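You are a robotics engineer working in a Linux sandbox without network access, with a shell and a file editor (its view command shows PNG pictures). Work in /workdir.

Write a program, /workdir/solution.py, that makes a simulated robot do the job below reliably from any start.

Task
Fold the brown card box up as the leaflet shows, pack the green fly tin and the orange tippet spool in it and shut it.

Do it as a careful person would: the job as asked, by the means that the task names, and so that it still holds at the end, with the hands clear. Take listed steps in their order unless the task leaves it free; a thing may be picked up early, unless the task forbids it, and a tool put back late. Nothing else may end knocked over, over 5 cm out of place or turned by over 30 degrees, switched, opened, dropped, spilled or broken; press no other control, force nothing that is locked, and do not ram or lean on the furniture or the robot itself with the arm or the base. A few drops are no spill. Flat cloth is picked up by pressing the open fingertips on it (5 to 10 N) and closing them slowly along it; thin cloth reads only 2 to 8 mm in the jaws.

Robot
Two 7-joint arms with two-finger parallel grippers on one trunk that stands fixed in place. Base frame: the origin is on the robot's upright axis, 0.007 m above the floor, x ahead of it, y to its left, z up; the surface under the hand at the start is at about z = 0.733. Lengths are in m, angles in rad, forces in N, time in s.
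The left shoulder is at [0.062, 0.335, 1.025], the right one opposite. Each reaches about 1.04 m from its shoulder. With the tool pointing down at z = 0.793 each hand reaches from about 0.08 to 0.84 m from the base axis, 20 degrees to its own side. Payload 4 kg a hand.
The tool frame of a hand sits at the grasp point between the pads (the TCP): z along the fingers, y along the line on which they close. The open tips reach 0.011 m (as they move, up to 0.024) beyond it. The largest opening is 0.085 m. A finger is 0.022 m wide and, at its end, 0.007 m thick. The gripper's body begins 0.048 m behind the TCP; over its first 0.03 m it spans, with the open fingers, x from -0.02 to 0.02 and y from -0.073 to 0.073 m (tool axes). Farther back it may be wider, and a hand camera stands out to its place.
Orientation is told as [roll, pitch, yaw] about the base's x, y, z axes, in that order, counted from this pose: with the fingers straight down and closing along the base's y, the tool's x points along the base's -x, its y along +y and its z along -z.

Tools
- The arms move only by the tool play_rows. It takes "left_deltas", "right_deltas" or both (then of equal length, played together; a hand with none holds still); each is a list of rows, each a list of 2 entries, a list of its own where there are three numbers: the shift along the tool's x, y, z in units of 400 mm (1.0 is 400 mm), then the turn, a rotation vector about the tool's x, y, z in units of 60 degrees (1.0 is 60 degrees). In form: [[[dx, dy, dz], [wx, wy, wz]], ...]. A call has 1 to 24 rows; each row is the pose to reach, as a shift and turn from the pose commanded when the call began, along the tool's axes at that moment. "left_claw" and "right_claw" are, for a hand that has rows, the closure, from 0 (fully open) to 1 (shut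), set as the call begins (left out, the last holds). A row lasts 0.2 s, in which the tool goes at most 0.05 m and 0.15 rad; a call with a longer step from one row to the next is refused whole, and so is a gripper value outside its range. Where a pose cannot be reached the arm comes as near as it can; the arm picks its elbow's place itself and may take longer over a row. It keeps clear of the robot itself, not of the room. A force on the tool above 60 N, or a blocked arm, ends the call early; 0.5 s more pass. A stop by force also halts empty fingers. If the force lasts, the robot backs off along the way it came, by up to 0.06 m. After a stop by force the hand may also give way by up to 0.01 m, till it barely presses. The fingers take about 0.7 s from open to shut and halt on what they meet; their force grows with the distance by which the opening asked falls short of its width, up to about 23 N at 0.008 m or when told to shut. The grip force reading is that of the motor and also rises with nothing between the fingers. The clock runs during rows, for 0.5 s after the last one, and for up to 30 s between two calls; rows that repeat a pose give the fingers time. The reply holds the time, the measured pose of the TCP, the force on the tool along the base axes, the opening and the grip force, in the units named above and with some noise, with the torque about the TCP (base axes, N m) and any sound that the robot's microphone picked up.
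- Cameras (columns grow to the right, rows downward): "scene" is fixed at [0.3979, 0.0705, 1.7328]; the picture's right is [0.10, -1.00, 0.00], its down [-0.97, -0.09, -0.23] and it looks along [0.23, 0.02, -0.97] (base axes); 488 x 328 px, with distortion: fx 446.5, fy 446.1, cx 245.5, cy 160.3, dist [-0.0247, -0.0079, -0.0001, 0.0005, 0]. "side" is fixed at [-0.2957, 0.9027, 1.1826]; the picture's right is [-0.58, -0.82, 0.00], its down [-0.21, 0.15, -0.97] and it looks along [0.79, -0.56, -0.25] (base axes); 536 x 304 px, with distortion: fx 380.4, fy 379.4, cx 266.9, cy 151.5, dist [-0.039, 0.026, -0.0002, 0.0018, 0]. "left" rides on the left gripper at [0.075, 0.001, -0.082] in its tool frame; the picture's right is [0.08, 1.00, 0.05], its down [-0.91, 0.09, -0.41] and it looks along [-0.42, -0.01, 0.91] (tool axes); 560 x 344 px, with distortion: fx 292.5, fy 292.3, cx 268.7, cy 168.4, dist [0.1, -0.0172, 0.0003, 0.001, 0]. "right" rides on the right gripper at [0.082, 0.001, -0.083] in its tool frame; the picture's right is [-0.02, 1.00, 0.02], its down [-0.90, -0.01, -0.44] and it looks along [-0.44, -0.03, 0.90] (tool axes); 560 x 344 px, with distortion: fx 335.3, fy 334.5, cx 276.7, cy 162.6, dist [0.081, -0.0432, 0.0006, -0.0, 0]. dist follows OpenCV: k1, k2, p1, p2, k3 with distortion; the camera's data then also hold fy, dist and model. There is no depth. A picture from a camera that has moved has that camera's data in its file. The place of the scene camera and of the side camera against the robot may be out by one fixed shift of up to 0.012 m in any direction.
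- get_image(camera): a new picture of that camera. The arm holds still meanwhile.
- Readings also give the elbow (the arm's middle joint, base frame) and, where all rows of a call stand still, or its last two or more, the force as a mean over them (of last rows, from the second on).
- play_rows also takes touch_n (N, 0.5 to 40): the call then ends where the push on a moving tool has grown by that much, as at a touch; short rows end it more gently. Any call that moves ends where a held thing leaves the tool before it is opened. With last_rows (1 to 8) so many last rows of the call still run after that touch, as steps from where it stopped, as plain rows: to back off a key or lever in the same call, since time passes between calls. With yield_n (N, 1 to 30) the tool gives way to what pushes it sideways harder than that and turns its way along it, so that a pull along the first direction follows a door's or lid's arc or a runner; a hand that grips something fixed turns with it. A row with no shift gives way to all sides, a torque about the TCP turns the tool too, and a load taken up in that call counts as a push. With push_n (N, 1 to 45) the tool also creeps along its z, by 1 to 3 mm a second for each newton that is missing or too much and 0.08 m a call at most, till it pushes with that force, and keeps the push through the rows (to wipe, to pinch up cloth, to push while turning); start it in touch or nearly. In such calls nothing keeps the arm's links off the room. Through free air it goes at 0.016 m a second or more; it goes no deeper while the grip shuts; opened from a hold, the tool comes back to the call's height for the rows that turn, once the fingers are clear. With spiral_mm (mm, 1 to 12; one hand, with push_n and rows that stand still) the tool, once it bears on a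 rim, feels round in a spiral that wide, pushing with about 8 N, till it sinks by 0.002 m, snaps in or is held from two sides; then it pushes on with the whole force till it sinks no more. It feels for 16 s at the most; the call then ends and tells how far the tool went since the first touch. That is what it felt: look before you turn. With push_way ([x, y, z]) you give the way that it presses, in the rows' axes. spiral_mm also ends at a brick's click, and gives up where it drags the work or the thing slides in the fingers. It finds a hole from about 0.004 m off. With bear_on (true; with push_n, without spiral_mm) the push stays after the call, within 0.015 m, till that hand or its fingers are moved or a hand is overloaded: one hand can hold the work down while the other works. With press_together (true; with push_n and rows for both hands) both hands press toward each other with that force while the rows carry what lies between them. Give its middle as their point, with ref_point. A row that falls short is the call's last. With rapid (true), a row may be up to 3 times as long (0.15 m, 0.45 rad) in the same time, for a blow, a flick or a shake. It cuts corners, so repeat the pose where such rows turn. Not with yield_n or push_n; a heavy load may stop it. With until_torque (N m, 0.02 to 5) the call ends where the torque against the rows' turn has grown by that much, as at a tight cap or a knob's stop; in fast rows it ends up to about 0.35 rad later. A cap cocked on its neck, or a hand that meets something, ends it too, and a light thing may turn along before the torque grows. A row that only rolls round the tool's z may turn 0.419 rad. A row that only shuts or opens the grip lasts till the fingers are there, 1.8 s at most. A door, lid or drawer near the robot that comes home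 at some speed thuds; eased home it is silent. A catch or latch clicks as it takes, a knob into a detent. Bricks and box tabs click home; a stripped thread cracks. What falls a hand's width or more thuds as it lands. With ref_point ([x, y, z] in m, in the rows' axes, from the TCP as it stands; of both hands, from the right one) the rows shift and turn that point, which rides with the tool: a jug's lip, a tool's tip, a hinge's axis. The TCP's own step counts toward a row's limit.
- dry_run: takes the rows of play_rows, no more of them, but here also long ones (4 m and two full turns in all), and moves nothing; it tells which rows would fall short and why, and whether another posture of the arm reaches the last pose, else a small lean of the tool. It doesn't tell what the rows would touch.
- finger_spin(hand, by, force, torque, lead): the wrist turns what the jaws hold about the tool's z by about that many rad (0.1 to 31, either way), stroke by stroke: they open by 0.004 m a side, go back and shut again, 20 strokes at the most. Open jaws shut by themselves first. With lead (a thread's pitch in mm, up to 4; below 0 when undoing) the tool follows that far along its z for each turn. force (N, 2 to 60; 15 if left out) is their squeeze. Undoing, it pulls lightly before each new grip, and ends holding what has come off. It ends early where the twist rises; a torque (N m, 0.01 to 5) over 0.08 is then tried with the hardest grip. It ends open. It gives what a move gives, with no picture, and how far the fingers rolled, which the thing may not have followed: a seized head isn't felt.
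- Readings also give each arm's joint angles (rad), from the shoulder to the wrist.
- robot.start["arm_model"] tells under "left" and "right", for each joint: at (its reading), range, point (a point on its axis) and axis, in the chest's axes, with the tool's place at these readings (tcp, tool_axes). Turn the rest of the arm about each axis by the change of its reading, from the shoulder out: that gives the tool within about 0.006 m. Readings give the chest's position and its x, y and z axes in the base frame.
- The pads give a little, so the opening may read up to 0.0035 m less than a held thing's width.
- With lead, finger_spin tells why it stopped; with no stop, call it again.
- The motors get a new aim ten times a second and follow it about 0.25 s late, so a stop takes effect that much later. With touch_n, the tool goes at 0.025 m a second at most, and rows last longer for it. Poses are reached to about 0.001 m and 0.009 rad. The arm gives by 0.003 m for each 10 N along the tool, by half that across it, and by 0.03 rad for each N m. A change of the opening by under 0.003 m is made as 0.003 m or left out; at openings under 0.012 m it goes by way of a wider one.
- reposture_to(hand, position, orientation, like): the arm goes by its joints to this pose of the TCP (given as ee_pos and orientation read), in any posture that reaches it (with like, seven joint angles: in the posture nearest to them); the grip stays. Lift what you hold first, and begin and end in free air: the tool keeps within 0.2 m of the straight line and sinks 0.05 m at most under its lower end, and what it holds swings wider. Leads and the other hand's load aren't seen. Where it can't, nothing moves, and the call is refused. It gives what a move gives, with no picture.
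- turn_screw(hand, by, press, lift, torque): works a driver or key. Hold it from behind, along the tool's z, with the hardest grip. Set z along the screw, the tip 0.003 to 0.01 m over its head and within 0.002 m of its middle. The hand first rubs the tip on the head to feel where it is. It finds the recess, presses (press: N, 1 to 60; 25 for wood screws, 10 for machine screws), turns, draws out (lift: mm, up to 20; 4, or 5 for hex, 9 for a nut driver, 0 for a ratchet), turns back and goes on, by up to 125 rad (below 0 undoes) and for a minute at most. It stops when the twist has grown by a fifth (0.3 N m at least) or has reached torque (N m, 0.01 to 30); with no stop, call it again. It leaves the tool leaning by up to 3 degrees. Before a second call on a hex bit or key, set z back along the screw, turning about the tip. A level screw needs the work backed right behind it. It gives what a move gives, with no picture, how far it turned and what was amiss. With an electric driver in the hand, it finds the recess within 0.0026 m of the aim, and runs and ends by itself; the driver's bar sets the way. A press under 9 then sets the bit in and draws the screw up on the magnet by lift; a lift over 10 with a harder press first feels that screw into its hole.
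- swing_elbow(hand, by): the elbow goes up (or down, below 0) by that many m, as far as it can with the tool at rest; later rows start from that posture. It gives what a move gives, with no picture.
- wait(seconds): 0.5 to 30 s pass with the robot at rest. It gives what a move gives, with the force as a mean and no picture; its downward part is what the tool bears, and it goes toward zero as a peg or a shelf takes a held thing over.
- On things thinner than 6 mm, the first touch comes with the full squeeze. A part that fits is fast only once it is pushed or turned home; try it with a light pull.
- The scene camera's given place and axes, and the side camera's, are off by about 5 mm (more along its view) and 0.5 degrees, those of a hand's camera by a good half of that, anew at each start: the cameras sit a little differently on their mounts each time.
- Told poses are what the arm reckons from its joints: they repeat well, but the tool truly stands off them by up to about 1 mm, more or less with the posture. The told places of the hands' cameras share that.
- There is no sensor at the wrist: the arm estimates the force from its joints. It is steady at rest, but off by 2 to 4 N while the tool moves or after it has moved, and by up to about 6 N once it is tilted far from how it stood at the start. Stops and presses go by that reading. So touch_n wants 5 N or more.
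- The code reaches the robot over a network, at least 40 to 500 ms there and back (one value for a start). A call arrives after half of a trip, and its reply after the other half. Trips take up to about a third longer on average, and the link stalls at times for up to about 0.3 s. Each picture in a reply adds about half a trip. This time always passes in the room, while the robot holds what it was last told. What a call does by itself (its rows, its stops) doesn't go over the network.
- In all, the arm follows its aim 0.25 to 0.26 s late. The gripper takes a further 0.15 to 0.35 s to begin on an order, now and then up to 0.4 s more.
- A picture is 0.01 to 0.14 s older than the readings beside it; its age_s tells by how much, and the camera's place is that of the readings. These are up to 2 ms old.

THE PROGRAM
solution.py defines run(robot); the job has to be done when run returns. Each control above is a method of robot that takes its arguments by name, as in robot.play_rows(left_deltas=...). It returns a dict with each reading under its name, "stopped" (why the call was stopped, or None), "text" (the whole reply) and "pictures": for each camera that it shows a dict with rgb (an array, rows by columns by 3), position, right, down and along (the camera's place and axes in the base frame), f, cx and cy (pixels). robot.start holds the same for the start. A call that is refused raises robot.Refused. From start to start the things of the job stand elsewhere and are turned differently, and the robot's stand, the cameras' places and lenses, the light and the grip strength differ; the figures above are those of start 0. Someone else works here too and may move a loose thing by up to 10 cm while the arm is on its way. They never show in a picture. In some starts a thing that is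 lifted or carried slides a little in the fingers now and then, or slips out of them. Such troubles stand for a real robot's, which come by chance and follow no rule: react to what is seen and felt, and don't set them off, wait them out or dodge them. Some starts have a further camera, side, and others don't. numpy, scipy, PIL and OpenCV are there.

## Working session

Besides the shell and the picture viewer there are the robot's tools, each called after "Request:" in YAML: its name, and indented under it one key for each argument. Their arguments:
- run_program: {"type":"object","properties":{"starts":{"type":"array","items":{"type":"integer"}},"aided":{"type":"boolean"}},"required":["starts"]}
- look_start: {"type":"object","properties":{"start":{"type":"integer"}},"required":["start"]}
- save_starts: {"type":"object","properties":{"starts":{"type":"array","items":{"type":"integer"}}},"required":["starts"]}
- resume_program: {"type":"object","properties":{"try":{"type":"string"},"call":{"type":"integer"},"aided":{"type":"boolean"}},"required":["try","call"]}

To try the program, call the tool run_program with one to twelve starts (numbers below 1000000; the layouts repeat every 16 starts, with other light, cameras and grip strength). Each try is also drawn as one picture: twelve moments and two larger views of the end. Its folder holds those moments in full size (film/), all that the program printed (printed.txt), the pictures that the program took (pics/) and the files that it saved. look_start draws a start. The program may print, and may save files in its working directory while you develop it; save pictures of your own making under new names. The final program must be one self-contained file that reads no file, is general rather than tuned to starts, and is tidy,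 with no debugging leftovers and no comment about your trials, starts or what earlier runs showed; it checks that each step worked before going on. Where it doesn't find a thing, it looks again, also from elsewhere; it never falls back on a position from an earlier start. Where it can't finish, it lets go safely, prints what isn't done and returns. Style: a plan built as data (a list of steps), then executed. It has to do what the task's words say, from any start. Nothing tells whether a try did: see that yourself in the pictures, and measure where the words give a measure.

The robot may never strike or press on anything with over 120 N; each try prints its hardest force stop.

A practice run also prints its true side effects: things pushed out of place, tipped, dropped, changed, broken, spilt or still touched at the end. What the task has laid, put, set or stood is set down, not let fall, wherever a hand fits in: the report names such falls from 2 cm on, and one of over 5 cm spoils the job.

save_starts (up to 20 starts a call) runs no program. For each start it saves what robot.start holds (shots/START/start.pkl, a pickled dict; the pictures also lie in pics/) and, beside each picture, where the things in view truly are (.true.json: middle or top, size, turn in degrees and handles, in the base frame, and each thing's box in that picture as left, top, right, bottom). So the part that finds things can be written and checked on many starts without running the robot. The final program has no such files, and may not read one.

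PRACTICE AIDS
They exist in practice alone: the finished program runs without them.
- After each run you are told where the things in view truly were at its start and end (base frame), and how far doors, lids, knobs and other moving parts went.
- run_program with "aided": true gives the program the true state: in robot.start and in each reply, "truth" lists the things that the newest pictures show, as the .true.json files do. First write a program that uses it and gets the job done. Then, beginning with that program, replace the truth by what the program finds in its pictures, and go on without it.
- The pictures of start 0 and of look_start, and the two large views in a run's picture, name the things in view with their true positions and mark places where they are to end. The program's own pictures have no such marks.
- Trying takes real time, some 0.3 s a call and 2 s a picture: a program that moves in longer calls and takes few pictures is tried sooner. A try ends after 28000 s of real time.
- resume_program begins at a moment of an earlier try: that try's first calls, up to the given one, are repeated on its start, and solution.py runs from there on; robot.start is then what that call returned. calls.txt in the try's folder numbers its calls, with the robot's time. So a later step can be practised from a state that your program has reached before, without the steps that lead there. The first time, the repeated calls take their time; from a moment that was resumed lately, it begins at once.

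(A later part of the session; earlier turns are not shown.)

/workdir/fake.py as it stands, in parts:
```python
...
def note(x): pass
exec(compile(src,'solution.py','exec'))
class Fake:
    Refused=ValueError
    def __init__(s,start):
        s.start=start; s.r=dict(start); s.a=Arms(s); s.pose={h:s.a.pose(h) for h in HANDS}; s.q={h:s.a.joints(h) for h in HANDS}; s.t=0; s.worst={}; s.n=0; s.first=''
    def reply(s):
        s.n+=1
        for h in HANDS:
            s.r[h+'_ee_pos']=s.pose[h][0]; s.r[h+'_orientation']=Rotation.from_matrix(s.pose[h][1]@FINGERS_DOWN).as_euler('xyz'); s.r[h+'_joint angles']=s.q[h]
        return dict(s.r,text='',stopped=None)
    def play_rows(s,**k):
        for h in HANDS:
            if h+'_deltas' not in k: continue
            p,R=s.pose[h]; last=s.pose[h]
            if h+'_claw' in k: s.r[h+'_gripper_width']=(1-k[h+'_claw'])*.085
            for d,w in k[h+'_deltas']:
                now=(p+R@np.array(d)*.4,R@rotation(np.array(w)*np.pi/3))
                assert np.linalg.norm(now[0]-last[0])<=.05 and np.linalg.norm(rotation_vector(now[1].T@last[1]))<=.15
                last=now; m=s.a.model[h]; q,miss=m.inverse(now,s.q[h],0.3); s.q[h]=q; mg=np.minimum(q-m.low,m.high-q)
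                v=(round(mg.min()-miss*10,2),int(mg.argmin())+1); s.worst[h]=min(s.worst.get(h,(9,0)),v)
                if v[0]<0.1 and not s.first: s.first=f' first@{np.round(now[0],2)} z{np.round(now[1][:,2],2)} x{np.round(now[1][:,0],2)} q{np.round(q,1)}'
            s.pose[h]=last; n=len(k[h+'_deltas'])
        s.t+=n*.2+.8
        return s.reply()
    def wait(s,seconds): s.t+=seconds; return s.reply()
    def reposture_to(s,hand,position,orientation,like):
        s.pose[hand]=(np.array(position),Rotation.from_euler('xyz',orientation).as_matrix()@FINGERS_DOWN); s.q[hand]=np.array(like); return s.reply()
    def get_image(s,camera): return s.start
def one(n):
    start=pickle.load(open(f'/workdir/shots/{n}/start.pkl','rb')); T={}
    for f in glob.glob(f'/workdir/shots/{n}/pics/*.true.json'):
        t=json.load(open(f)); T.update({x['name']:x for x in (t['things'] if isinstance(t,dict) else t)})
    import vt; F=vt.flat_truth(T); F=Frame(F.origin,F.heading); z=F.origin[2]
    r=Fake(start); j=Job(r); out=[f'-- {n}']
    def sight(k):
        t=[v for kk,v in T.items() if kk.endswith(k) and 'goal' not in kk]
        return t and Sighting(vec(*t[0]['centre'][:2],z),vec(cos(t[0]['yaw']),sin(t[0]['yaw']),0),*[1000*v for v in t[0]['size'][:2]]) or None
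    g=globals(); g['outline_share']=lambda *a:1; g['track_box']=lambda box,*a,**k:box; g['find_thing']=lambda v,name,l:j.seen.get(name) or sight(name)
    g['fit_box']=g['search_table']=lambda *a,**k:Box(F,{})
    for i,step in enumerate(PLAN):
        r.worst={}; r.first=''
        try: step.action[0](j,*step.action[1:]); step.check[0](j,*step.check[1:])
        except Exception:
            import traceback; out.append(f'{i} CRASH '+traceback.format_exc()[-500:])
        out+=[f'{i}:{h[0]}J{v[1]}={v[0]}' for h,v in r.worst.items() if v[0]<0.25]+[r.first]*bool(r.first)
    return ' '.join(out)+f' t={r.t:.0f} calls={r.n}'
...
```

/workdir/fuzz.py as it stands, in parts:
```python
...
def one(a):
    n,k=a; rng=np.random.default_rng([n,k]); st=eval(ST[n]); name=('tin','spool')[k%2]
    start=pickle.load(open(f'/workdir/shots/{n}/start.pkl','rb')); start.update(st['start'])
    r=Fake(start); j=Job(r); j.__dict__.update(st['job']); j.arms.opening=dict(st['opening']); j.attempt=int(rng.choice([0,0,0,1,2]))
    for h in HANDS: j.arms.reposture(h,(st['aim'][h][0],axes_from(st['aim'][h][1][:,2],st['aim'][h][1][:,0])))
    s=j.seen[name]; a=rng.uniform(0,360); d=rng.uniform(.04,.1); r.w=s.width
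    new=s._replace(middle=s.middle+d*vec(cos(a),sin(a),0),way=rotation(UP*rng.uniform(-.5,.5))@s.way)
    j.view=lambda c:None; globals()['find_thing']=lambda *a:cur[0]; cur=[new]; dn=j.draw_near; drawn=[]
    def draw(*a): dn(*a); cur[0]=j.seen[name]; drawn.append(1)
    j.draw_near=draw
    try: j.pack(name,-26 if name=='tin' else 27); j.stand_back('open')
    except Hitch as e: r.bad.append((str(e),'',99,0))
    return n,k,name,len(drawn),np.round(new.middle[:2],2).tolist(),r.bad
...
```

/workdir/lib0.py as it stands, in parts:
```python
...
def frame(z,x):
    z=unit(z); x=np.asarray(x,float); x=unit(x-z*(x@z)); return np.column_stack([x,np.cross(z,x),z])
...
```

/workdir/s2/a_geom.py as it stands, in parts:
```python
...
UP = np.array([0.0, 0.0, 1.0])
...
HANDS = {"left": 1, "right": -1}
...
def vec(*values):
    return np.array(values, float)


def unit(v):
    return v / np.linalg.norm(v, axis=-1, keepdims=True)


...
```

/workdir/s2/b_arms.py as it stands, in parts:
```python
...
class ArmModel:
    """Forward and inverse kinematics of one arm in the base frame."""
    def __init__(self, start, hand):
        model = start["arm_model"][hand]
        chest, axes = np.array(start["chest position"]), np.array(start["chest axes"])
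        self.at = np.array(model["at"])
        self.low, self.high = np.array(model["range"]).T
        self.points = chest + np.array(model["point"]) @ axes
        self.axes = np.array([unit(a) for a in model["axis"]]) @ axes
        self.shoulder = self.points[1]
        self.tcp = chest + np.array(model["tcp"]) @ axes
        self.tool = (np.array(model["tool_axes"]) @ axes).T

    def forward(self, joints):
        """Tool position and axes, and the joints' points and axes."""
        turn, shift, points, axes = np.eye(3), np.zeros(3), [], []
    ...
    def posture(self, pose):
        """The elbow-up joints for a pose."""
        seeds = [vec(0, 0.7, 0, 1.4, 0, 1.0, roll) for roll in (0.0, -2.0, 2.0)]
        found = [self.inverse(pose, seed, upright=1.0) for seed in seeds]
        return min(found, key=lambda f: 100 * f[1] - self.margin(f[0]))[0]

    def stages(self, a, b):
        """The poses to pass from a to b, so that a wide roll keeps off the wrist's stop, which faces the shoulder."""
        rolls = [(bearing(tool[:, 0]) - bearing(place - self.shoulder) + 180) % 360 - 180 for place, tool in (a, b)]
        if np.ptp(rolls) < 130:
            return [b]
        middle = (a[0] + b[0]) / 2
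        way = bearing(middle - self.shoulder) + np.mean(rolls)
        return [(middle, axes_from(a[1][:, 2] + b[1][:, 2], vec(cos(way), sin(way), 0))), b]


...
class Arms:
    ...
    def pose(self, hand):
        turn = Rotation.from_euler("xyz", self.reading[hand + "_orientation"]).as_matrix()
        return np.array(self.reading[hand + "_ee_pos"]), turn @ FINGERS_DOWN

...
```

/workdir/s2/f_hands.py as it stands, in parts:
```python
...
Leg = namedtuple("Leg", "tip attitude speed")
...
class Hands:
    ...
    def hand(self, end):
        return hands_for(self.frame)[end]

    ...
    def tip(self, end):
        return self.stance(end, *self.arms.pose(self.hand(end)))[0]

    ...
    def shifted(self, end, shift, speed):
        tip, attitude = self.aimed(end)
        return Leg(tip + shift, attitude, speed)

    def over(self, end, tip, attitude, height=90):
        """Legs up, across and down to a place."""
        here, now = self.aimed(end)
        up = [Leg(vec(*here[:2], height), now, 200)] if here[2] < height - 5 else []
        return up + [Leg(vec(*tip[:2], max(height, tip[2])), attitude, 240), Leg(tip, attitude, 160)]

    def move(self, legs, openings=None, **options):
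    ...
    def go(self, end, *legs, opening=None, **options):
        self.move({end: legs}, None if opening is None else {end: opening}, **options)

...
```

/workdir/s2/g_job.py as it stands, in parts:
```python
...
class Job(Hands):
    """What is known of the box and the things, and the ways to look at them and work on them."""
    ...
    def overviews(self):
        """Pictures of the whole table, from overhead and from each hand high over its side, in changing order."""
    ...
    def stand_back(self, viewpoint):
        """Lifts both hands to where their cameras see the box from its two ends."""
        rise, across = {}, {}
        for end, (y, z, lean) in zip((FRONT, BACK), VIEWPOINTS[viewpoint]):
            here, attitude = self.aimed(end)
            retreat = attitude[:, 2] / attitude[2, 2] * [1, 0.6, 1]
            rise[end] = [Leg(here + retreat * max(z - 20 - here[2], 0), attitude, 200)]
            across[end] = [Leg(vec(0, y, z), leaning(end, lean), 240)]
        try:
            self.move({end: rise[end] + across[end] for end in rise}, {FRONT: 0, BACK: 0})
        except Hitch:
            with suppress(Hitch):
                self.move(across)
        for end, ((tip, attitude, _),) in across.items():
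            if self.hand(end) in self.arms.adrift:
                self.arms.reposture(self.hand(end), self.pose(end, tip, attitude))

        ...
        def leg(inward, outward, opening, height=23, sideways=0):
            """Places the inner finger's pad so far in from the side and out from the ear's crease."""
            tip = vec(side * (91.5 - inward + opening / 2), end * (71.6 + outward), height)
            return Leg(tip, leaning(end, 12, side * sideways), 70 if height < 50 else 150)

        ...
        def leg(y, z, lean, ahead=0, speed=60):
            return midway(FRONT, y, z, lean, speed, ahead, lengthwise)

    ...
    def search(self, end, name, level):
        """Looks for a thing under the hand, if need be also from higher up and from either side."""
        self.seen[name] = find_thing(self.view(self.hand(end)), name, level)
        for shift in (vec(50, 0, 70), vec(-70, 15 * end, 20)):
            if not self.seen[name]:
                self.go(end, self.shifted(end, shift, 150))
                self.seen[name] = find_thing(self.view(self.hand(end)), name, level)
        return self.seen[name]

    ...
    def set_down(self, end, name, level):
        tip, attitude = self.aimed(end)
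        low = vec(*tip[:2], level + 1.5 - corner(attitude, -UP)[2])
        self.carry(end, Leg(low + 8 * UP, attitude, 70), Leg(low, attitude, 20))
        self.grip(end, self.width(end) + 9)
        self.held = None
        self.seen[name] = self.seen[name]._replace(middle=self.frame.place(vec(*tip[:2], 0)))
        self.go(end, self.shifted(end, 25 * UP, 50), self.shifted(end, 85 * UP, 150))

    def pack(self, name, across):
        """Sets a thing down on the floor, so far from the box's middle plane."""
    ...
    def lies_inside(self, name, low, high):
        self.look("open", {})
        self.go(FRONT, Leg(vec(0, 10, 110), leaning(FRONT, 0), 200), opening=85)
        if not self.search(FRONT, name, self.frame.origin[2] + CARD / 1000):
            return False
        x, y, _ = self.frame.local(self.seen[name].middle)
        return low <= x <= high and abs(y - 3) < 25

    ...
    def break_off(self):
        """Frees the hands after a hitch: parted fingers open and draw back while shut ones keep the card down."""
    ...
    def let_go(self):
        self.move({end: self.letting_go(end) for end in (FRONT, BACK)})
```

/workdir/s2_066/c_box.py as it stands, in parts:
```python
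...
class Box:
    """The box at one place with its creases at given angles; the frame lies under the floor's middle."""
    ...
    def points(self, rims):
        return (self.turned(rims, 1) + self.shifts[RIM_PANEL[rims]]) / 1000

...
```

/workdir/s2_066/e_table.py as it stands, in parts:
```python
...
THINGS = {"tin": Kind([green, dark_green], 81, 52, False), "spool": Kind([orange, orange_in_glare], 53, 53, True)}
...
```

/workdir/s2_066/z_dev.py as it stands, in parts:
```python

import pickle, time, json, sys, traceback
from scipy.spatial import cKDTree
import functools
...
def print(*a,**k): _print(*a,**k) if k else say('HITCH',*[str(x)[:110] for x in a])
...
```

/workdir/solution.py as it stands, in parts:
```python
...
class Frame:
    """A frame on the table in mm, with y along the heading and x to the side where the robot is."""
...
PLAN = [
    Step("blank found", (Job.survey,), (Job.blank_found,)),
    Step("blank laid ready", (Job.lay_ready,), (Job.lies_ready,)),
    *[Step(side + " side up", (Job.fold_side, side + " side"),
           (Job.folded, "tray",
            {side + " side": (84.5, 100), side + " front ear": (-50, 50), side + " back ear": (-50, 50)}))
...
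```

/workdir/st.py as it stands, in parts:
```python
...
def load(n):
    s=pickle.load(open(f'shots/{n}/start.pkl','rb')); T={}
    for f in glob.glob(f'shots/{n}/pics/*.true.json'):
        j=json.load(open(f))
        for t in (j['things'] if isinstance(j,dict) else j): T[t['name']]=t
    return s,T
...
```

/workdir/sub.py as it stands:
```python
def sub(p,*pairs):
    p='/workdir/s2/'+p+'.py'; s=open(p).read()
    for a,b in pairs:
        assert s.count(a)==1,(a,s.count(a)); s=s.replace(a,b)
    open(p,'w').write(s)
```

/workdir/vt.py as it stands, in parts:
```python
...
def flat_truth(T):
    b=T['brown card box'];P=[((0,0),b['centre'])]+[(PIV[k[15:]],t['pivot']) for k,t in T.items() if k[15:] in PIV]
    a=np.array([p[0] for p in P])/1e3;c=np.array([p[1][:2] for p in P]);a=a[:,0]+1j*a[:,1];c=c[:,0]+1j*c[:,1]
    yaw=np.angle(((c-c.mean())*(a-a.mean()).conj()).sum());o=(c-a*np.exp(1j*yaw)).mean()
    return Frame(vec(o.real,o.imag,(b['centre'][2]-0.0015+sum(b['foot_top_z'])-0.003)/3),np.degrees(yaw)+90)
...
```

```bash
cd /workdir && ./F >/dev/null; ./S 074; ./V 074_start79 14 | cut -c1-170
```

```text
-- 074_start79: [14] HITCH tin packed: the tin is not where it was; [14] HITCH tin packed: out of reach; [14] HITCH tin packed: out of reach; [14] HITCH tin packed: out of reach; [14] HITCH tin packed: out of reach; [14] FAILED tin packed; [14] real 949; 
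   looks/step: 14:5 
== 14 tin packed (call 287)
#288 591s pick: F[-124.5 -197.6 130.2]f[-1 2 1]w85 B[0.3 280.4 199.9]f[1 -0 -0] 
#289 597s get_over: F[-169.2 -197.4 199.9]f[1 0 -0]w85 
#290 599s get_over: F[-173.1 -197.7 60.1]f[1 3 0]w85 
   found tin left None
#292 601s search: F[-123.1 -197.9 129.5]f[1 1 -1]w85 
   found tin left None
#294 604s search: F[-193.6 -213.5 150.5]f[1 3 -1]w85 
   found tin left None
HITCH tin packed: the tin is not where it was
#296 606s let_go: F[-192.8 -213.8 159.9]f[0 1 1]w85 B[0.4 280.2 209.9]f[-0 -2 -3] 
   seen [0.5 0.2 0.0 -0.8] FW=89 WT=91 IW=89 BW=46 flap=55 FS=91 FWi=97 FFE=89 FBE=89 NS=93 NW=93 NFE=89 NBE=89
#300 612s lies_inside: F[-0.6 9.0 109.7]f[-0 1 1]w85 
   found tin left None
#302 614s search: F[50.3 9.2 180.7]f[-0 0 0]w85 
   found tin left None
#304 617s search: F[-18.9 -5.1 202.0]f[-0 1 -0]w85 
   found tin left None
#306 623s clear_view: F[283.6 -537.4 288.8]f[-0 2 1]w85 
#307 626s clear_view: B[108.6 504.1 275.8]f[-0 -2 -0] 
   found tin scene [-140 -259 81 50]
#309 630s pick: B[0.3 279.8 200.0]f[1 -1 -1] 
#310 633s get_over: F[-119.0 -271.6 203.6]f[-0 1 0]w85  left hand out of reach, approached as far as the arm can: row 11 (row 11: joint 4 at its end (
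HITCH tin packed: out of reach
#311 636s let_go: F[-117.7 -272.2 212.8]f[0 2 1]w85 B[0.2 279.8 210.4]f[2 -1 -1] 
   seen [0.1 -0.0 0.0 -0.0] FW=89 WT=91 IW=89 BW=46 flap=55 FS=91 FWi=97 FFE=89 FBE=89 NS=92 NW=93 NFE=89 NBE=89
#318 648s lies_inside: F[0.2 9.9 109.6]f[0 0 -0]w85 
   found tin left None
#320 650s search: F[50.3 9.4 179.3]f[-1 1 0]w85 
   found tin left None
#322 652s search: F[-19.8 -5.9 199.8]f[-0 2 1]w85 
   found tin left None
#324 657s clear_view: F[351.6 -576.1 288.8]f[-0 -0 0]w85 
#325 661s clear_view: B[158.2 564.2 276.6]f[2 -2 -2] 
#327 665s overviews: F[116.1 -506.9 289.2]f[-1 1 0]w85 
   found tin left None
#329 668s overviews: B[-40.7 423.9 276.3]f[1 0 -0] 
   found tin right None
#331 671s overviews: F[78.7 -280.4 289.0]f[-1 -1 2]w85 
   found tin left [-139 -260 75 47]
#333 674s pick: B[0.6 279.8 199.9]f[2 -2 -0] 
#334 676s get_over: F[-114.6 -262.1 208.9]f[0 -0 2]w85  left hand out of reach, approached as far as the arm can: row 5 (row 5: joint 4 at its end (1 
HITCH tin packed: out of reach
#335 680s let_go: F[-112.7 -262.9 218.1]f[-1 2 -1]w85 B[0.2 280.3 210.5]f[1 -2 -2] 
   seen [-0.0 -0.1 0.0 0.1] FW=90 WT=91 IW=89 BW=45 flap=55 FS=91 FWi=96 FFE=89 FBE=88 NS=92 NW=93 NFE=89 NBE=89
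#342 691s lies_inside: F[0.2 9.8 109.8]f[-1 2 1]w85 
   found tin left None
#344 693s search: F[50.6 10.1 180.5]f[0 1 2]w85 
   found tin left None
#346 695s search: F[-19.6 -5.1 199.7]f[-0 -1 2]w85 
   found tin left None
#348 700s clear_view: F[283.5 -537.4 289.4]f[0 0 -1]w85 
#349 703s clear_view: B[108.1 505.0 276.0]f[-0 -3 -0] 
   found tin scene [-140 -259 81 50]
#351 707s pick: B[-0.1 281.1 200.8]f[1 -2 -1] 
#352 711s get_over: F[-119.7 -271.5 203.1]f[0 1 1]w85  left hand out of reach, approached as far as the arm can: row 11 (row 11: joint 4 at its end (1
HITCH tin packed: out of reach
#353 714s let_go: F[-117.9 -271.7 213.1]f[-1 1 1]w85 B[0.2 281.5 210.3]f[1 -1 -1] 
   seen [0.0 -0.1 0.0 0.0] FW=90 WT=91 IW=89 BW=45 flap=55 FS=91 FWi=96 FFE=89 FBE=88 NS=92 NW=93 NFE=89 NBE=88
#360 726s lies_inside: F[0.2 9.6 110.0]f[-0 1 0]w78 
   found tin left None
#362 728s search: F[50.8 9.6 179.9]f[-1 2 1]w85 
   found tin left None
#364 730s search: F[-20.2 -5.7 199.5]f[0 2 1]w85 
   found tin left None
#366 735s clear_view: F[351.2 -576.2 288.9]f[-1 1 1]w85 
#367 739s clear_view: B[159.5 564.7 276.3]f[-1 -2 -1] 
#369 743s overviews: F[115.9 -507.8 288.6]f[-1 1 2]w85 
   found tin left None
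#371 747s overviews: B[-40.6 424.7 275.6]f[1 -1 0] 
   found tin right None
#373 749s overviews: F[77.7 -280.3 288.5]f[0 1 2]w85 
   found tin left [-139 -259 74 46]
#375 752s pick: B[0.2 279.6 199.5]f[1 -1 -0] 
#376 755s get_over: F[-114.7 -261.9 208.4]f[1 1 0]w85  left hand out of reach, approached as far as the arm can: row 5 (row 5: joint 4 at its end (1 i
HITCH tin packed: out of reach
#377 758s let_go: F[-112.8 -262.2 217.9]f[-1 1 2]w85 B[0.1 280.0 209.3]f[1 -2 -1] 
   seen [0.1 0.1 0.0 -0.0] FW=90 WT=91 IW=89 BW=45 flap=55 FS=91 FWi=97 FFE=89 FBE=88 NS=92 NW=93 NFE=89 NBE=88
#384 770s lies_inside: F[-0.1 9.8 109.8]f[0 -0 0]w85 
   found tin left None
#386 773s search: F[49.6 9.8 179.3]f[-1 1 0]w85 
   found tin left None
#388 775s search: F[-20.5 -4.5 199.3]f[-1 -0 2]w85 
   found tin left None
FAILED tin packed
real 949
```

```bash
cd /workdir && python3 - <<'E'
import glob,pickle
exec(''.join(open(f).read() for f in sorted(glob.glob('s2/[a-y]_*.py'))))
s=pickle.load(open('shots/15/start.pkl','rb'))
for h in HANDS:
    m=ArmModel(s,h); P=m.points
    print(np.round(np.linalg.norm(np.diff(P[[1,3,5]],axis=0),axis=1),4), np.round(m.tool.T@(P[5]-m.tcp),4), np.round(P[1],4))
    rng=np.random.default_rng(0)
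    for j4 in (0.035,0.2,0.335,0.45):
        D=[]
        for k in range(200):
            q=vec(rng.uniform(-.8,.8),1.2,rng.uniform(-1,1),j4,rng.uniform(-1,1),1.6,rng.uniform(-3,3)); p,R,_,_=m.forward(q)
            D.append(np.linalg.norm(p+R@m.tool.T@(P[5]-m.tcp)-m.shoulder))
        print(j4,np.round([min(D),max(D)],4))
E
```

```text
[0.4207 0.3144] [ 1.000e-04  2.000e-04 -3.095e-01] [0.0589 0.3351 1.0247]
0.035 [0.7321 0.7395]
0.2 [0.7283 0.7365]
0.335 [0.7215 0.7302]
0.45 [0.7134 0.7226]
[0.4209 0.3144] [ 2.000e-04 -2.000e-04 -3.095e-01] [ 0.0628 -0.3348  1.0247]
0.035 [0.73   0.7366]
0.2 [0.726  0.7332]
0.335 [0.7191 0.7269]
0.45 [0.7108 0.7192]
```

```bash
cd /workdir && rm -rf s2_073 && cp -r s2 s2_073 && python3 - <<'E'
from sub import sub
sub('b_arms',('''        self.tool = (np.array(model["tool_axes"]) @ axes).T
''','''        self.tool = (np.array(model["tool_axes"]) @ axes).T
        self.wrist = (self.points[5] - self.tcp) @ self.tool
        self.reach = 0.98 * np.linalg.norm(self.points[[1, 5]] - self.points[3], axis=1).sum()
'''),('''    def stages(self, a, b):
''','''    def shortfall(self, position, tool):
        """The level shift that brings a pose within the arm's length."""
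        wrist = position + tool @ self.wrist - self.shoulder
        excess = np.linalg.norm(wrist[:2]) - np.sqrt(self.reach ** 2 - wrist[2] ** 2)
        return -max(excess, 0) * unit(wrist * [1, 1, 0])

    def stages(self, a, b):
'''))
sub('f_hands',('''    def over(self, end, tip, attitude, height=90):
''','''    def within_reach(self, end, leg):
        """A leg through free air, ending as much nearer to the shoulder as the arm's length demands."""
        shift = self.arms.model[self.hand(end)].shortfall(*self.pose(end, leg.tip, leg.attitude))
        return leg._replace(tip=leg.tip + 1000 * shift @ self.frame.axes)

    def over(self, end, tip, attitude, height=90):
'''),('''        return up + [Leg(vec(*tip[:2], max(height, tip[2])), attitude, 240), Leg(tip, attitude, 160)]
''','''        across = Leg(vec(*tip[:2], max(height, tip[2])), attitude, 240)
        return [self.within_reach(end, leg) for leg in (*up, across)] + [Leg(tip, attitude, 160)]
'''))
sub('g_job',('''                self.go(end, self.shifted(end, shift, 150))
''','''                self.go(end, self.within_reach(end, self.shifted(end, shift, 150)))
'''),('''            rise[end] = [Leg(here + retreat * max(z - 20 - here[2], 0), attitude, 200)]
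''','''            rise[end] = [self.within_reach(end, Leg(here + retreat * max(z - 20 - here[2], 0), attitude, 200))]
'''),('''        self.go(end, self.shifted(end, 25 * UP, 50), self.shifted(end, 85 * UP, 150))
''','''        self.go(end, self.shifted(end, 25 * UP, 50), self.within_reach(end, self.shifted(end, 85 * UP, 150)))
'''))
s=open('fuzz.py').read()
s=s.replace("globals()['find_thing']=lambda *a:cur[0];","miss=[None]*int(rng.integers(3)); globals()['find_thing']=lambda *a:miss.pop() if miss else cur[0];")
s=s.replace("""    try: j.pack(name,-26 if name=='tin' else 27); j.stand_back('open')
""","""    mode=int(rng.integers(4))
    if mode: j.seen[name]=new
    if mode>=2:
        for _ in zip(range(int(rng.integers(1,6))),j.overviews()): pass
        for h in HANDS: r.q[h]=j.arms.model[h].posture(r.pose[h])
    class Test(Exception): pass
    if rng.random()<.3:
        ca=j.carry; cnt=[int(rng.integers(3))]
        def carry(*a):
            ca(*a); cnt[0]-=1
            if cnt[0]<0: raise Test()
        j.carry=carry
    try:
        try: j.pack(name,-26 if name=='tin' else 27)
        except Test: j.break_off()
        j.let_go(); j.stand_back('open')
        j.look=lambda *a:None; miss[:]=[None]*3; j.lies_inside(name,0,0)
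""")
open('fuzz.py','w').write(s)
E
./F; python3 fuzz.py s2_073 20 | tail -1; python3 fuzz.py s2 50
```

```text
unused ['across', 'at_wing', 'carried', 'cost', 'draw', 'flaws', 'leg', 'merit', 'misses', 'path_cost', 'place_cost', 'pushing', 'room', 'run', 'spanning', 'succeeds', 'unpack', 'views_from']
Counter({'all': 320, ('get_over', 'J4'): 18, 'drawn': 4, ('put_back', 'J4'): 4, ('search', 'J4'): 3})
[0, 1, 2, 3, 4, 5, 6, 7, 8, 9, 10, 11, 12, 13, 14, 15]
Counter({'all': 800, 'drawn': 11})
```

```bash
cd /workdir && python3 - <<'E'
s=open('fake.py').read()
s=s.replace("    for i,step in enumerate(PLAN):\n","""    wr=j.within_reach
    def within(end,leg):
        l=wr(end,leg); d=np.linalg.norm(l.tip-leg.tip)
        if d>0: out.append(f'[{i} shift {d:.0f} at {np.round(leg.tip)}]')
        return l
    j.within_reach=within
    for h,m in j.arms.model.items():
        def stages(a,b,st=m.stages):
            o=st(a,b)
            if len(o)>1: out.append(f'[{i} wide roll]')
            return o
        m.stages=stages
    for i,step in enumerate(PLAN):
""")
open('fake.py','w').write(s)
E
python3 fake.py $(seq 0 15) | sed 's/first@[^q]*q\[[^]]*\]//g' | cut -c1-330; ./B 073_start79 14 && python3 - <<'E'
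s=open('solution.py').read()
s=s.replace("\nimport pickle, time","\nRESUME['aim']=None; RESUME['opening']['left']=85; RESUME['job']['frame']=Frame(vec(0.581,-0.048,RESUME['job']['frame'].origin[2]),RESUME['job']['frame'].heading); _t=RESUME['job']['seen']['tin']; RESUME['job']['seen']['tin']=_t._replace(middle=vec(0.761,0.185,_t.middle[2]))\nimport pickle, time",1)
open('solution.py','w').write(s)
E
```

```text
-- 0 t=618 calls=318
-- 1 11:lJ4=0.2 t=600 calls=308
-- 2 5:lJ4=0.24 11:rJ4=0.05   t=620 calls=318
-- 3 t=600 calls=308
-- 4 5:lJ4=0.07   11:rJ4=0.22 t=598 calls=307
-- 5 t=616 calls=318
-- 6 t=604 calls=309
-- 7 11:rJ4=0.23 t=598 calls=307
-- 8 5:lJ4=0.17 7:rJ4=0.19 11:rJ4=0.05   t=602 calls=308
-- 9 5:lJ4=0.24 11:rJ4=0.21 [14 wide roll] [14 wide roll] t=603 calls=308
-- 10 5:lJ4=0.13 11:rJ4=0.2 t=600 calls=308
-- 11 t=599 calls=307
-- 12 0:rJ7=0.16 5:lJ4=0.18 11:rJ4=0.24 t=599 calls=307
-- 13 11:rJ4=0.24 t=599 calls=308
-- 14 t=598 calls=307
-- 15 [1 shift 12 at [-142.   11.   90.]] 11:rJ4=0.23 [14 shift 3 at [-208. -189.  200.]] [14 wide roll] [14 wide roll] t=609 calls=310== 14 tin packed (call 287)
```

Request:
resume_program:
  try: "067_start79"
  call: 293

```text
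start 79: the program ran to its end; ended at 724 s after 69 calls; force stops 0; side effects: none; picture: runs/075_start79/film.png
truly, at the start (base frame, m): brown card box middle [0.599, -0.155, 0.746], turned 128.0 degrees; green fly tin middle [0.783, 0.121, 0.752], turned -67.0 degrees; brown card box inside top [0.598, -0.156, 0.747], turned 128.0 degrees; orange tippet spool middle [0.7, -0.493, 0.753], turned -88.0 degrees; brown card box left lid wing middle [0.524, -0.352, 0.746], turned to 0.0 degrees (shut 90.0, open 0.0); brown card box lid middle [0.46, -0.266, 0.746], turned to -0.0 degrees (shut 90.0, open 0.0); brown card box left back ear middle [0.603, -0.305, 0.746], turned to 0.0 degrees (shut 90.0, open 0.0); brown card box lid flap middle [0.396, -0.317, 0.746], turned to 0.0 degrees (shut 90.0, open 0.0); brown card box back wall middle [0.528, -0.212, 0.746], turned to -0.0 degrees (shut 90.0, open 0.0); brown card box right lid wing middle [0.391, -0.184, 0.746], turned to 0.0 degrees (shut 90.0, open 0.0); brown card box left side middle [0.674, -0.249, 0.746], turned to -0.0 degrees (shut 90.0, open 0.0); brown card box right back ear middle [0.455, -0.118, 0.746], turned to 0.0 degrees (shut 90.0, open 0.0); brown card box right side middle [0.525, -0.062, 0.746], turned to 0.0 degrees (shut 90.0, open 0.0); brown card box left front ear middle [0.744, -0.193, 0.746], turned to -0.0 degrees (shut 90.0, open 0.0); brown card box front wall middle [0.671, -0.098, 0.746], turned to -0.0 degrees (shut 90.0, open 0.0); brown card box wall top middle [0.696, -0.079, 0.746], turned to -0.0 degrees (shut 90.0, open 0.0)
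truly, at the end (base frame, m): brown card box middle [0.582, -0.046, 0.746], turned 170.0 degrees; green fly tin middle [0.625, -0.057, 0.755], turned -100.0 degrees; brown card box wall top middle [0.592, 0.014, 0.801], turned to 89.7 degrees (shut 90.0, open 0.0); brown card box front wall middle [0.593, 0.017, 0.773], turned to 89.5 degrees (shut 90.0, open 0.0); brown card box lid flap middle [0.591, 0.006, 0.78], turned to 88.2 degrees (shut 90.0, open 0.0); brown card box back wall middle [0.57, -0.11, 0.773], turned to 87.7 degrees (shut 90.0, open 0.0); brown card box inner wall middle [0.591, 0.01, 0.774], turned to 89.5 degrees (shut 90.0, open 0.0); brown card box left back ear middle [0.632, -0.117, 0.773], turned to 89.5 degrees (shut 90.0, open 0.0); brown card box right back ear middle [0.51, -0.095, 0.773], turned to 89.5 degrees (shut 90.0, open 0.0); brown card box lid middle [0.58, -0.053, 0.802], turned to 91.4 degrees (shut 90.0, open 0.0); brown card box left lid wing middle [0.665, -0.065, 0.782], turned to 94.9 degrees (shut 90.0, open 0.0); brown card box right lid wing middle [0.496, -0.035, 0.782], turned to 92.0 degrees (shut 90.0, open 0.0); brown card box right side middle [0.491, -0.03, 0.773], turned to 89.9 degrees (shut 90.0, open 0.0); brown card box left side middle [0.672, -0.062, 0.773], turned to 89.9 degrees (shut 90.0, open 0.0); box leaflet middle [0.897, -0.233, 0.877], turned -97.0 degrees
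truly, parts that move: brown card box left lid wing turns from 90 (shut) to 0 (open) degrees: 0 at the start, 0 to 95.7 on the way, 94.9 at the end; brown card box lid turns from 90 (shut) to 0 (open) degrees: -0 at the start, -0 to 91.4 on the way, 91.4 at the end; brown card box left back ear turns from 90 (shut) to 0 (open) degrees: 0 at the start, 0 to 90 on the way, 89.5 at the end; brown card box lid flap turns from 90 (shut) to 0 (open) degrees: 0 at the start, 0 to 110.1 on the way, 88.2 at the end; brown card box back wall turns from 90 (shut) to 0 (open) degrees: -0 at the start, -0 to 90.5 on the way, 87.7 at the end; brown card box right lid wing turns from 90 (shut) to 0 (open) degrees: 0 at the start, 0 to 92 on the way, 92 at the end; brown card box left side turns from 90 (shut) to 0 (open) degrees: -0 at the start, -0 to 89.9 on the way, 89.9 at the end; brown card box right back ear turns from 90 (shut) to 0 (open) degrees: 0 at the start, 0 to 90 on the way, 89.5 at the end
```

```bash
cd /workdir && ./F >/dev/null; ./S 075; ./V 075_start79 14 | cut -c1-170
```

```text
-- 075_start79: [17] DONE; [17] real 174; 
   looks/step: 
== 14 tin packed (call 287)
#288 591s pick: F[-124.7 -197.6 130.3]f[-1 2 1]w85 B[1.2 280.4 199.9]f[1 -1 -1] 
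#289 597s get_over: F[-106.4 -255.1 199.4]f[0 3 1]w85 
#290 600s get_over: F[-142.4 -258.3 60.2]f[-1 2 1]w85 
   found tin left [-142 -257 72 47]
#292 602s pick: F[-141.2 -258.5 32.7]f[0 1 0]w85 
#293 603s pick: F[-141.3 -258.2 12.7]f[1 2 2]w85 
#294 606s pick: F[-141.6 -258.2 0.4]f[0 2 2]w49 
#295 607s pick: F[-141.8 -258.4 12.8]f[1 1 -0]w49 
#296 611s pack: F[-25.3 3.2 85.2]f[-1 -0 0]w49 
#297 614s set_down: F[-25.6 3.8 6.3]f[-0 1 2]w49 
#298 615s set_down: F[-25.5 3.5 6.7]f[0 0 2]w58 
#299 617s set_down: F[-25.1 4.3 91.3]f[-0 2 -1]w58 
#300 618s let_go: F[-24.3 3.2 102.2]f[-0 1 0]w58 B[1.8 281.3 210.6]f[-0 -2 -3] 
   seen [0.8 0.5 0.0 -0.7] FW=89 WT=91 IW=89 BW=46 flap=55 FS=91 FWi=97 FFE=89 FBE=89 NS=93 NW=93 NFE=89 NBE=89
#304 624s lies_inside: F[0.5 7.8 110.4]f[-0 0 0]w85 
   found tin left [-25 3 74 48]
== 15 tin moved up (call 305)
```

```bash
cd /workdir; ./V 075_start79 16 | grep found; cat s2/e_table.py | sed -n '/^def in_the_way/,$p'; python3 - <<'E'
s=open('fake.py').read()
s=s.replace("def one(n):\n","def one(k):\n    n=k%16; rng=np.random.default_rng(k)\n")
s=s.replace("    r=Fake(start); j=Job(r); out=[f'-- {n}']\n","""    d=rng.uniform(-.05,.05,2)*[.7,1]; turn=rng.uniform(-15,15); F=Frame(F.origin+vec(*d,0),F.heading+turn)
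    for kk,v in T.items():
        if kk.endswith(('tin','spool')): v['centre']=np.array(v['centre'])+vec(*d,0)+vec(*rng.uniform(-.04,.04,2),0)
    F0=vt.flat_truth(T); globals()['clutter']=lambda scene,box,edge,s:CL(scene,Box(Frame(F0.origin,F0.heading),{}),edge,[first_sighting0([scene],nm,z) or x for nm,x in zip(THINGS,s)])
    r=Fake(start); j=Job(r); out=[f'-- {k} {np.round(F.origin[:2],2)} {F.heading:.0f}']
""")
s=s.replace("class Fake:","CL=clutter; FT=find_thing\ndef first_sighting0(v,n,z): return FT(v[0],n,z)\nclass Fake:")
s=s.replace("if d>0: out","if d>25 and i<14: out").replace("if len(o)>1:","if 0:").replace("if v[0]<0.25]+[r.first]*bool(r.first)","if v[0]<=0]+[r.first]*(min([v[0] for v in r.worst.values()]+[1])<=0)")
open('fuzz2.py','w').write(s)
E
OMP_NUM_THREADS=1 timeout 560 python3 fuzz2.py $(seq 16 63) | cut -c1-300
```

```text
   found spool right [-192 419 56 51]
   found spool left [26 1 54 51]
def in_the_way(sighting, path, margin=40):
    """Whether the blank would push the thing on this path, or end too near it for the fingers."""
    gaps = [blank_distance(frame.local(sighting.middle)) - radius_of(sighting) for frame in path]
    return gaps[-1] < margin or min(gaps) < min(gaps[0] - 3, 10)


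WRIST_RANGE = {FRONT: [(-130, -180, 0), (-25, 85, 0), (132, -182, 0), (0, -345, 0)],
               BACK: [(-133, 130, 0), (-146, 320, 0), (132, 182, 0), (146, 320, 0), (140, 355, 0)]}


def work_path(frame, edge, obstacles, sightings, shoulders):
    """The way to the best place for folding: on the table, in easy reach and with room for the hands."""
    def room(place):
        return blank_distance(place.local(obstacles)).min(initial=100)

    def place_cost(path):
        goal, clear = path[-1], room(path[-1])
        spans = [1000 * np.linalg.norm((wrist - shoulders[hand])[:2])
                 for end, hand in hands_for(goal).items() for wrist in goal.place(WRIST_RANGE[end])]
        overhang = edge.local(goal.place([(145, -60, 0), (145, 60, 0), (135, 230, 0)]))[:, 0].max()
        excess = vec(max(spans) - 670, 305 - min(spans), overhang - 5, 75 - clear)
        return (np.maximum(0.7 * excess, 0).sum() + np.maximum(10 * (excess - 38), 0).sum()
                + 25 * sum(in_the_way(one, path) for one in sightings)
                + 100 * np.linalg.norm(goal.origin - frame.origin) + 0.5 * abs(goal.heading % 180 - 90))

    def path_cost(path):
        clear = [room(place) for place in path]
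        return place_cost(path) + 20 * max(min(clear[0], 20) - min(clear), 0)

    along = edge.heading + 180 * (frame.axes[1, 1] < 0)
    goals = [Frame(edge.place((-inset, side, 0)), along + turn)
             for inset in range(100, 180, 10) for side in range(-160, 200, 15) for turn in range(-15, 16, 3)]
    goals.sort(key=lambda goal: place_cost([goal]))
    return min((drag_path(frame, goal, detour) for goal in goals[:150] for detour in (0, 0.02, 0.04)), key=path_cost)multiprocessing.pool.RemoteTraceback: 
"""
Traceback (most recent call last):
  File "/workdir/fuzz2.py", line 68, in one
    out+=[f'{i}:{h[0]}J{v[1]}={v[0]}' for h,v in r.worst.items() if v[0]<=0]+[r.first]*(min([v[0] for v in r.worst.values()]+[1])<=0)
                                                                             ~~~~~~~~~^^~~~~~~~~~~~~~~~~~~~~~~~~~~~~~~~~~~~~~~~~~~~~~
TypeError: can't multiply sequence by non-int of type 'numpy.bool'
"""

The above exception was the direct cause of the following exception:

Traceback (most recent call last):
  File "/workdir/fuzz2.py", line 72, in <module>
    for s in mp.Pool(4).imap(one,map(int,sys.argv[1:])): print(s)
             ~~~~~~~~~~~~~~~^^^^^^^^^^^^^^^^^^^^^^^^^^^
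TypeError: can't multiply sequence by non-int of type 'numpy.bool'
```

```bash
cd /workdir && sed -i 's/\[r.first\]\*(min/[r.first]*bool(min/' fuzz2.py; OMP_NUM_THREADS=1 timeout 560 python3 -u fuzz2.py $(seq 16 79) | cut -c1-300 | awk '{n++} NF>9{print} END{print n" cases"}'
```

```text
64 cases
```

```bash
cd /workdir && ./F && cp solution.py final_076.py && rm -rf s2_076 && cp -r s2 s2_076 && wc -l solution.py && grep -n "open(\|pickle\|DEV\|truth" solution.py
```

```text
unused ['across', 'at_wing', 'carried', 'cost', 'draw', 'flaws', 'leg', 'merit', 'misses', 'path_cost', 'place_cost', 'pushing', 'room', 'run', 'spanning', 'succeeds', 'unpack', 'views_from']
1566 solution.py
```

Request:
run_program:
  starts: [80,81,82,83,84,85,86,87,88,92,95,111]

```text
start 80: the program ran to its end; ended at 743 s after 390 calls; force stops 0; side effects: none; picture: runs/076_start80/film.png
truly, at the start (base frame, m): brown card box middle [0.609, 0.14, 0.734], turned -155.0 degrees; green fly tin middle [0.65, 0.462, 0.741], turned 33.0 degrees; brown card box inside top [0.61, 0.138, 0.736], turned -155.0 degrees; orange tippet spool middle [0.711, -0.156, 0.741], turned -63.0 degrees; brown card box inner wall middle [0.543, 0.278, 0.734], turned to -0.0 degrees (shut 90.0, open 0.0); brown card box wall top middle [0.556, 0.25, 0.734], turned to -0.0 degrees (shut 90.0, open 0.0); brown card box front wall middle [0.569, 0.222, 0.734], turned to -0.0 degrees (shut 90.0, open 0.0); brown card box right front ear middle [0.463, 0.17, 0.734], turned to -0.0 degrees (shut 90.0, open 0.0); brown card box left front ear middle [0.678, 0.272, 0.734], turned to -0.0 degrees (shut 90.0, open 0.0); brown card box right side middle [0.501, 0.088, 0.734],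 turned to -0.0 degrees (shut 90.0, open 0.0); brown card box left side middle [0.717, 0.191, 0.734], turned to -0.0 degrees (shut 90.0, open 0.0); brown card box back wall middle [0.648, 0.057, 0.734], turned to -0.0 degrees (shut 90.0, open 0.0); brown card box right back ear middle [0.54, 0.007, 0.734], turned to 0.0 degrees (shut 90.0, open 0.0); brown card box left back ear middle [0.755, 0.109, 0.734], turned to 0.0 degrees (shut 90.0, open 0.0); orange t-shirt middle [0.81, -0.491, 0.76], its own corners (two of the hem, then the upper outer ends) [[0.741, -0.374, 0.734], [0.813, -0.59, 0.734], [0.9, -0.467, 0.736], [0.837, -0.407, 0.734]], the middle of its top edge [0.891, -0.5, 0.745], 18% lying open
truly, at the end (base frame, m): brown card box middle [0.59, -0.009, 0.734], turned -176.0 degrees; green fly tin middle [0.639, -0.009, 0.744], turned 96.0 degrees; brown card box inside top [0.59, -0.01, 0.736], turned -176.0 degrees; orange tippet spool middle [0.564, -0.013, 0.744], turned -63.0 degrees; brown card box wall top middle [0.585, 0.052, 0.789], turned to 93.9 degrees (shut 90.0, open 0.0); brown card box front wall middle [0.585, 0.056, 0.762], turned to 89.5 degrees (shut 90.0, open 0.0); brown card box lid flap middle [0.586, 0.044, 0.767], turned to 87.9 degrees (shut 90.0, open 0.0); brown card box back wall middle [0.595, -0.074, 0.762], turned to 87.7 degrees (shut 90.0, open 0.0); brown card box inner wall middle [0.586, 0.048, 0.762], turned to 85.4 degrees (shut 90.0, open 0.0); brown card box left front ear middle [0.647, 0.057, 0.762], turned to 89.6 degrees (shut 90.0, open 0.0); brown card box right front ear middle [0.523, 0.047, 0.762], turned to 89.6 degrees (shut 90.0, open 0.0); brown card box left back ear middle [0.657, -0.065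, 0.762], turned to 89.5 degrees (shut 90.0, open 0.0); brown card box lid middle [0.59, -0.016, 0.79], turned to 91.8 degrees (shut 90.0, open 0.0); brown card box right back ear middle [0.533, -0.074, 0.762], turned to 89.5 degrees (shut 90.0, open 0.0); brown card box left lid wing middle [0.675, -0.006, 0.769], turned to 95.7 degrees (shut 90.0, open 0.0); brown card box right lid wing middle [0.505, -0.019, 0.77], turned to 93.0 degrees (shut 90.0, open 0.0)
truly, parts that move: brown card box inner wall turns from 90 (shut) to 0 (open) degrees: -0 at the start, -0 to 109 on the way, 85.4 at the end; brown card box wall top turns from 90 (shut) to 0 (open) degrees: -0 at the start, -0.1 to 97.3 on the way, 93.9 at the end; brown card box front wall turns from 90 (shut) to 0 (open) degrees: -0 at the start, -0 to 91.9 on the way, 89.5 at the end; brown card box right front ear turns from 90 (shut) to 0 (open) degrees: -0 at the start, -28.2 to 152 on the way, 89.6 at the end; brown card box left front ear turns from 90 (shut) to 0 (open) degrees: -0 at the start, -27.9 to 152.8 on the way, 89.6 at the end; brown card box right side turns from 90 (shut) to 0 (open) degrees: -0 at the start, -0 to 147 on the way, 89.9 at the end; brown card box left side turns from 90 (shut) to 0 (open) degrees: -0 at the start, -0 to 146.8 on the way, 89.9 at the end; brown card box back wall turns from 90 (shut) to 0 (open) degrees: -0 at the start, -0.1 to 90.5 on the way, 87.7 at the end
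The box is folded, packed and shut.

start 81: the program ran to its end; ended at 626 s after 370 calls; force stops 0; side effects: none; picture: runs/076_start81/film.png
truly, at the start (base frame, m): brown card box middle [0.538, 0.149, 0.746], turned 5.0 degrees; green fly tin middle [0.669, 0.453, 0.753], turned -81.0 degrees; brown card box inside top [0.538, 0.15, 0.747], turned 5.0 degrees; orange tippet spool middle [0.671, -0.252, 0.752], turned -86.0 degrees; brown card box lid middle [0.524, 0.326, 0.746], turned to -0.0 degrees (shut 90.0, open 0.0); brown card box lid flap middle [0.517, 0.408, 0.746], turned to -0.0 degrees (shut 90.0, open 0.0); brown card box back wall middle [0.53, 0.24, 0.746], turned to -0.0 degrees (shut 90.0, open 0.0); brown card box right lid wing middle [0.63, 0.338, 0.746], turned to 0.0 degrees (shut 90.0, open 0.0); brown card box left lid wing middle [0.417, 0.321, 0.746], turned to 0.0 degrees (shut 90.0, open 0.0); brown card box right back ear middle [0.649, 0.248, 0.746], turned to 0.0 degrees (shut 90.0, open 0.0); brown card box left back ear middle [0.412, 0.229, 0.746], turned to 0.0 degrees (shut 90.0, open 0.0); brown card box right side middle [0.657, 0.158, 0.746], turned to -0.0 degrees (shut 90.0, open 0.0); brown card box inner wall middle [0.55, -0.004, 0.746], turned to 0.0 degrees (shut 90.0, open 0.0); brown card box left front ear middle [0.426, 0.049, 0.746], turned to -0.0 degrees (shut 90.0, open 0.0); brown card box left side middle [0.419, 0.139, 0.746], turned to -0.0 degrees (shut 90.0, open 0.0); brown card box wall top middle [0.548, 0.026, 0.746], turned to -0.0 degrees (shut 90.0, open 0.0)
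truly, at the end (base frame, m): brown card box middle [0.539, -0.033, 0.746], turned 1.0 degrees; green fly tin middle [0.586, -0.028, 0.756], turned -90.0 degrees; brown card box inside top [0.539, -0.031, 0.747], turned 1.0 degrees; orange tippet spool middle [0.511, -0.026, 0.755], turned -85.0 degrees; brown card box wall top middle [0.541, -0.094, 0.801], turned to 94.0 degrees (shut 90.0, open 0.0); brown card box lid flap middle [0.541, -0.085, 0.78], turned to 88.3 degrees (shut 90.0, open 0.0); brown card box front wall middle [0.541, -0.097, 0.774], turned to 89.5 degrees (shut 90.0, open 0.0); brown card box back wall middle [0.538, 0.033, 0.774], turned to 87.6 degrees (shut 90.0, open 0.0); brown card box inner wall middle [0.541, -0.09, 0.773], turned to 85.2 degrees (shut 90.0, open 0.0); brown card box left front ear middle [0.479, -0.095, 0.774], turned to 89.6 degrees (shut 90.0, open 0.0); brown card box right front ear middle [0.603, -0.092, 0.774], turned to 89.6 degrees (shut 90.0, open 0.0); brown card box lid middle [0.539, -0.026, 0.802], turned to 91.3 degrees (shut 90.0, open 0.0); brown card box left back ear middle [0.476, 0.027, 0.774], turned to 89.5 degrees (shut 90.0, open 0.0); brown card box right back ear middle [0.6, 0.03, 0.774], turned to 89.5 degrees (shut 90.0, open 0.0); brown card box right lid wing middle [0.625, -0.027, 0.782], turned to 94.3 degrees (shut 90.0, open 0.0); brown card box left lid wing middle [0.453, -0.031, 0.782], turned to 92.5 degrees (shut 90.0, open 0.0)
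truly, parts that move: brown card box lid turns from 90 (shut) to 0 (open) degrees: -0 at the start, -0.1 to 91.3 on the way, 91.3 at the end; brown card box lid flap turns from 90 (shut) to 0 (open) degrees: -0 at the start, -0 to 114 on the way, 88.3 at the end; brown card box back wall turns from 90 (shut) to 0 (open) degrees: -0 at the start, -0.1 to 90.5 on the way, 87.6 at the end; brown card box right lid wing turns from 90 (shut) to 0 (open) degrees: 0 at the start, 0 to 162.4 on the way, 94.3 at the end; brown card box left lid wing turns from 90 (shut) to 0 (open) degrees: 0 at the start, 0 to 161.8 on the way, 92.5 at the end; brown card box right back ear turns from 90 (shut) to 0 (open) degrees: 0 at the start, -27.9 to 149.4 on the way, 89.5 at the end; brown card box left back ear turns from 90 (shut) to 0 (open) degrees: 0 at the start, -27.9 to 150.8 on the way, 89.5 at the end; brown card box right side turns from 90 (shut) to 0 (open) degrees: -0 at the start, -0 to 146.7 on the way, 89.9 at the end
tin packed: stopped in row 8 (left hand): the held thing left the tool; the commanded pose is now the measured one
The box is folded, packed and shut.

start 82: the program ran to its end; ended at 724 s after 370 calls; force stops 0; side effects: none; picture: runs/076_start82/film.png
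truly, at the start (base frame, m): brown card box middle [0.537, 0.127, 0.742], turned 147.0 degrees; green fly tin middle [0.634, 0.462, 0.749], turned -20.0 degrees; brown card box inside top [0.536, 0.126, 0.744], turned 147.0 degrees; orange tippet spool middle [0.595, -0.199, 0.749], turned -118.0 degrees; brown card box lid middle [0.441, -0.023, 0.742], turned to -0.0 degrees (shut 90.0, open 0.0); brown card box lid flap middle [0.396, -0.091, 0.742], turned to -0.0 degrees (shut 90.0, open 0.0); brown card box left lid wing middle [0.529, -0.083, 0.742], turned to 0.0 degrees (shut 90.0, open 0.0); brown card box back wall middle [0.488, 0.05, 0.742], turned to -0.0 degrees (shut 90.0, open 0.0); brown card box right lid wing middle [0.349, 0.033, 0.742], turned to 0.0 degrees (shut 90.0, open 0.0); brown card box left back ear middle [0.588, -0.013, 0.742], turned to 0.0 degrees (shut 90.0, open 0.0); brown card box right back ear middle [0.388, 0.116, 0.742], turned to 0.0 degrees (shut 90.0, open 0.0); brown card box right front ear middle [0.486, 0.267, 0.742], turned to -0.0 degrees (shut 90.0, open 0.0); brown card box left side middle [0.637, 0.062, 0.742], turned to -0.0 degrees (shut 90.0, open 0.0); brown card box inner wall middle [0.62, 0.256, 0.742], turned to -0.0 degrees (shut 90.0, open 0.0); brown card box right side middle [0.437, 0.192, 0.742], turned to -0.0 degrees (shut 90.0, open 0.0); brown card box wall top middle [0.604, 0.23, 0.742], turned to -0.0 degrees (shut 90.0, open 0.0)
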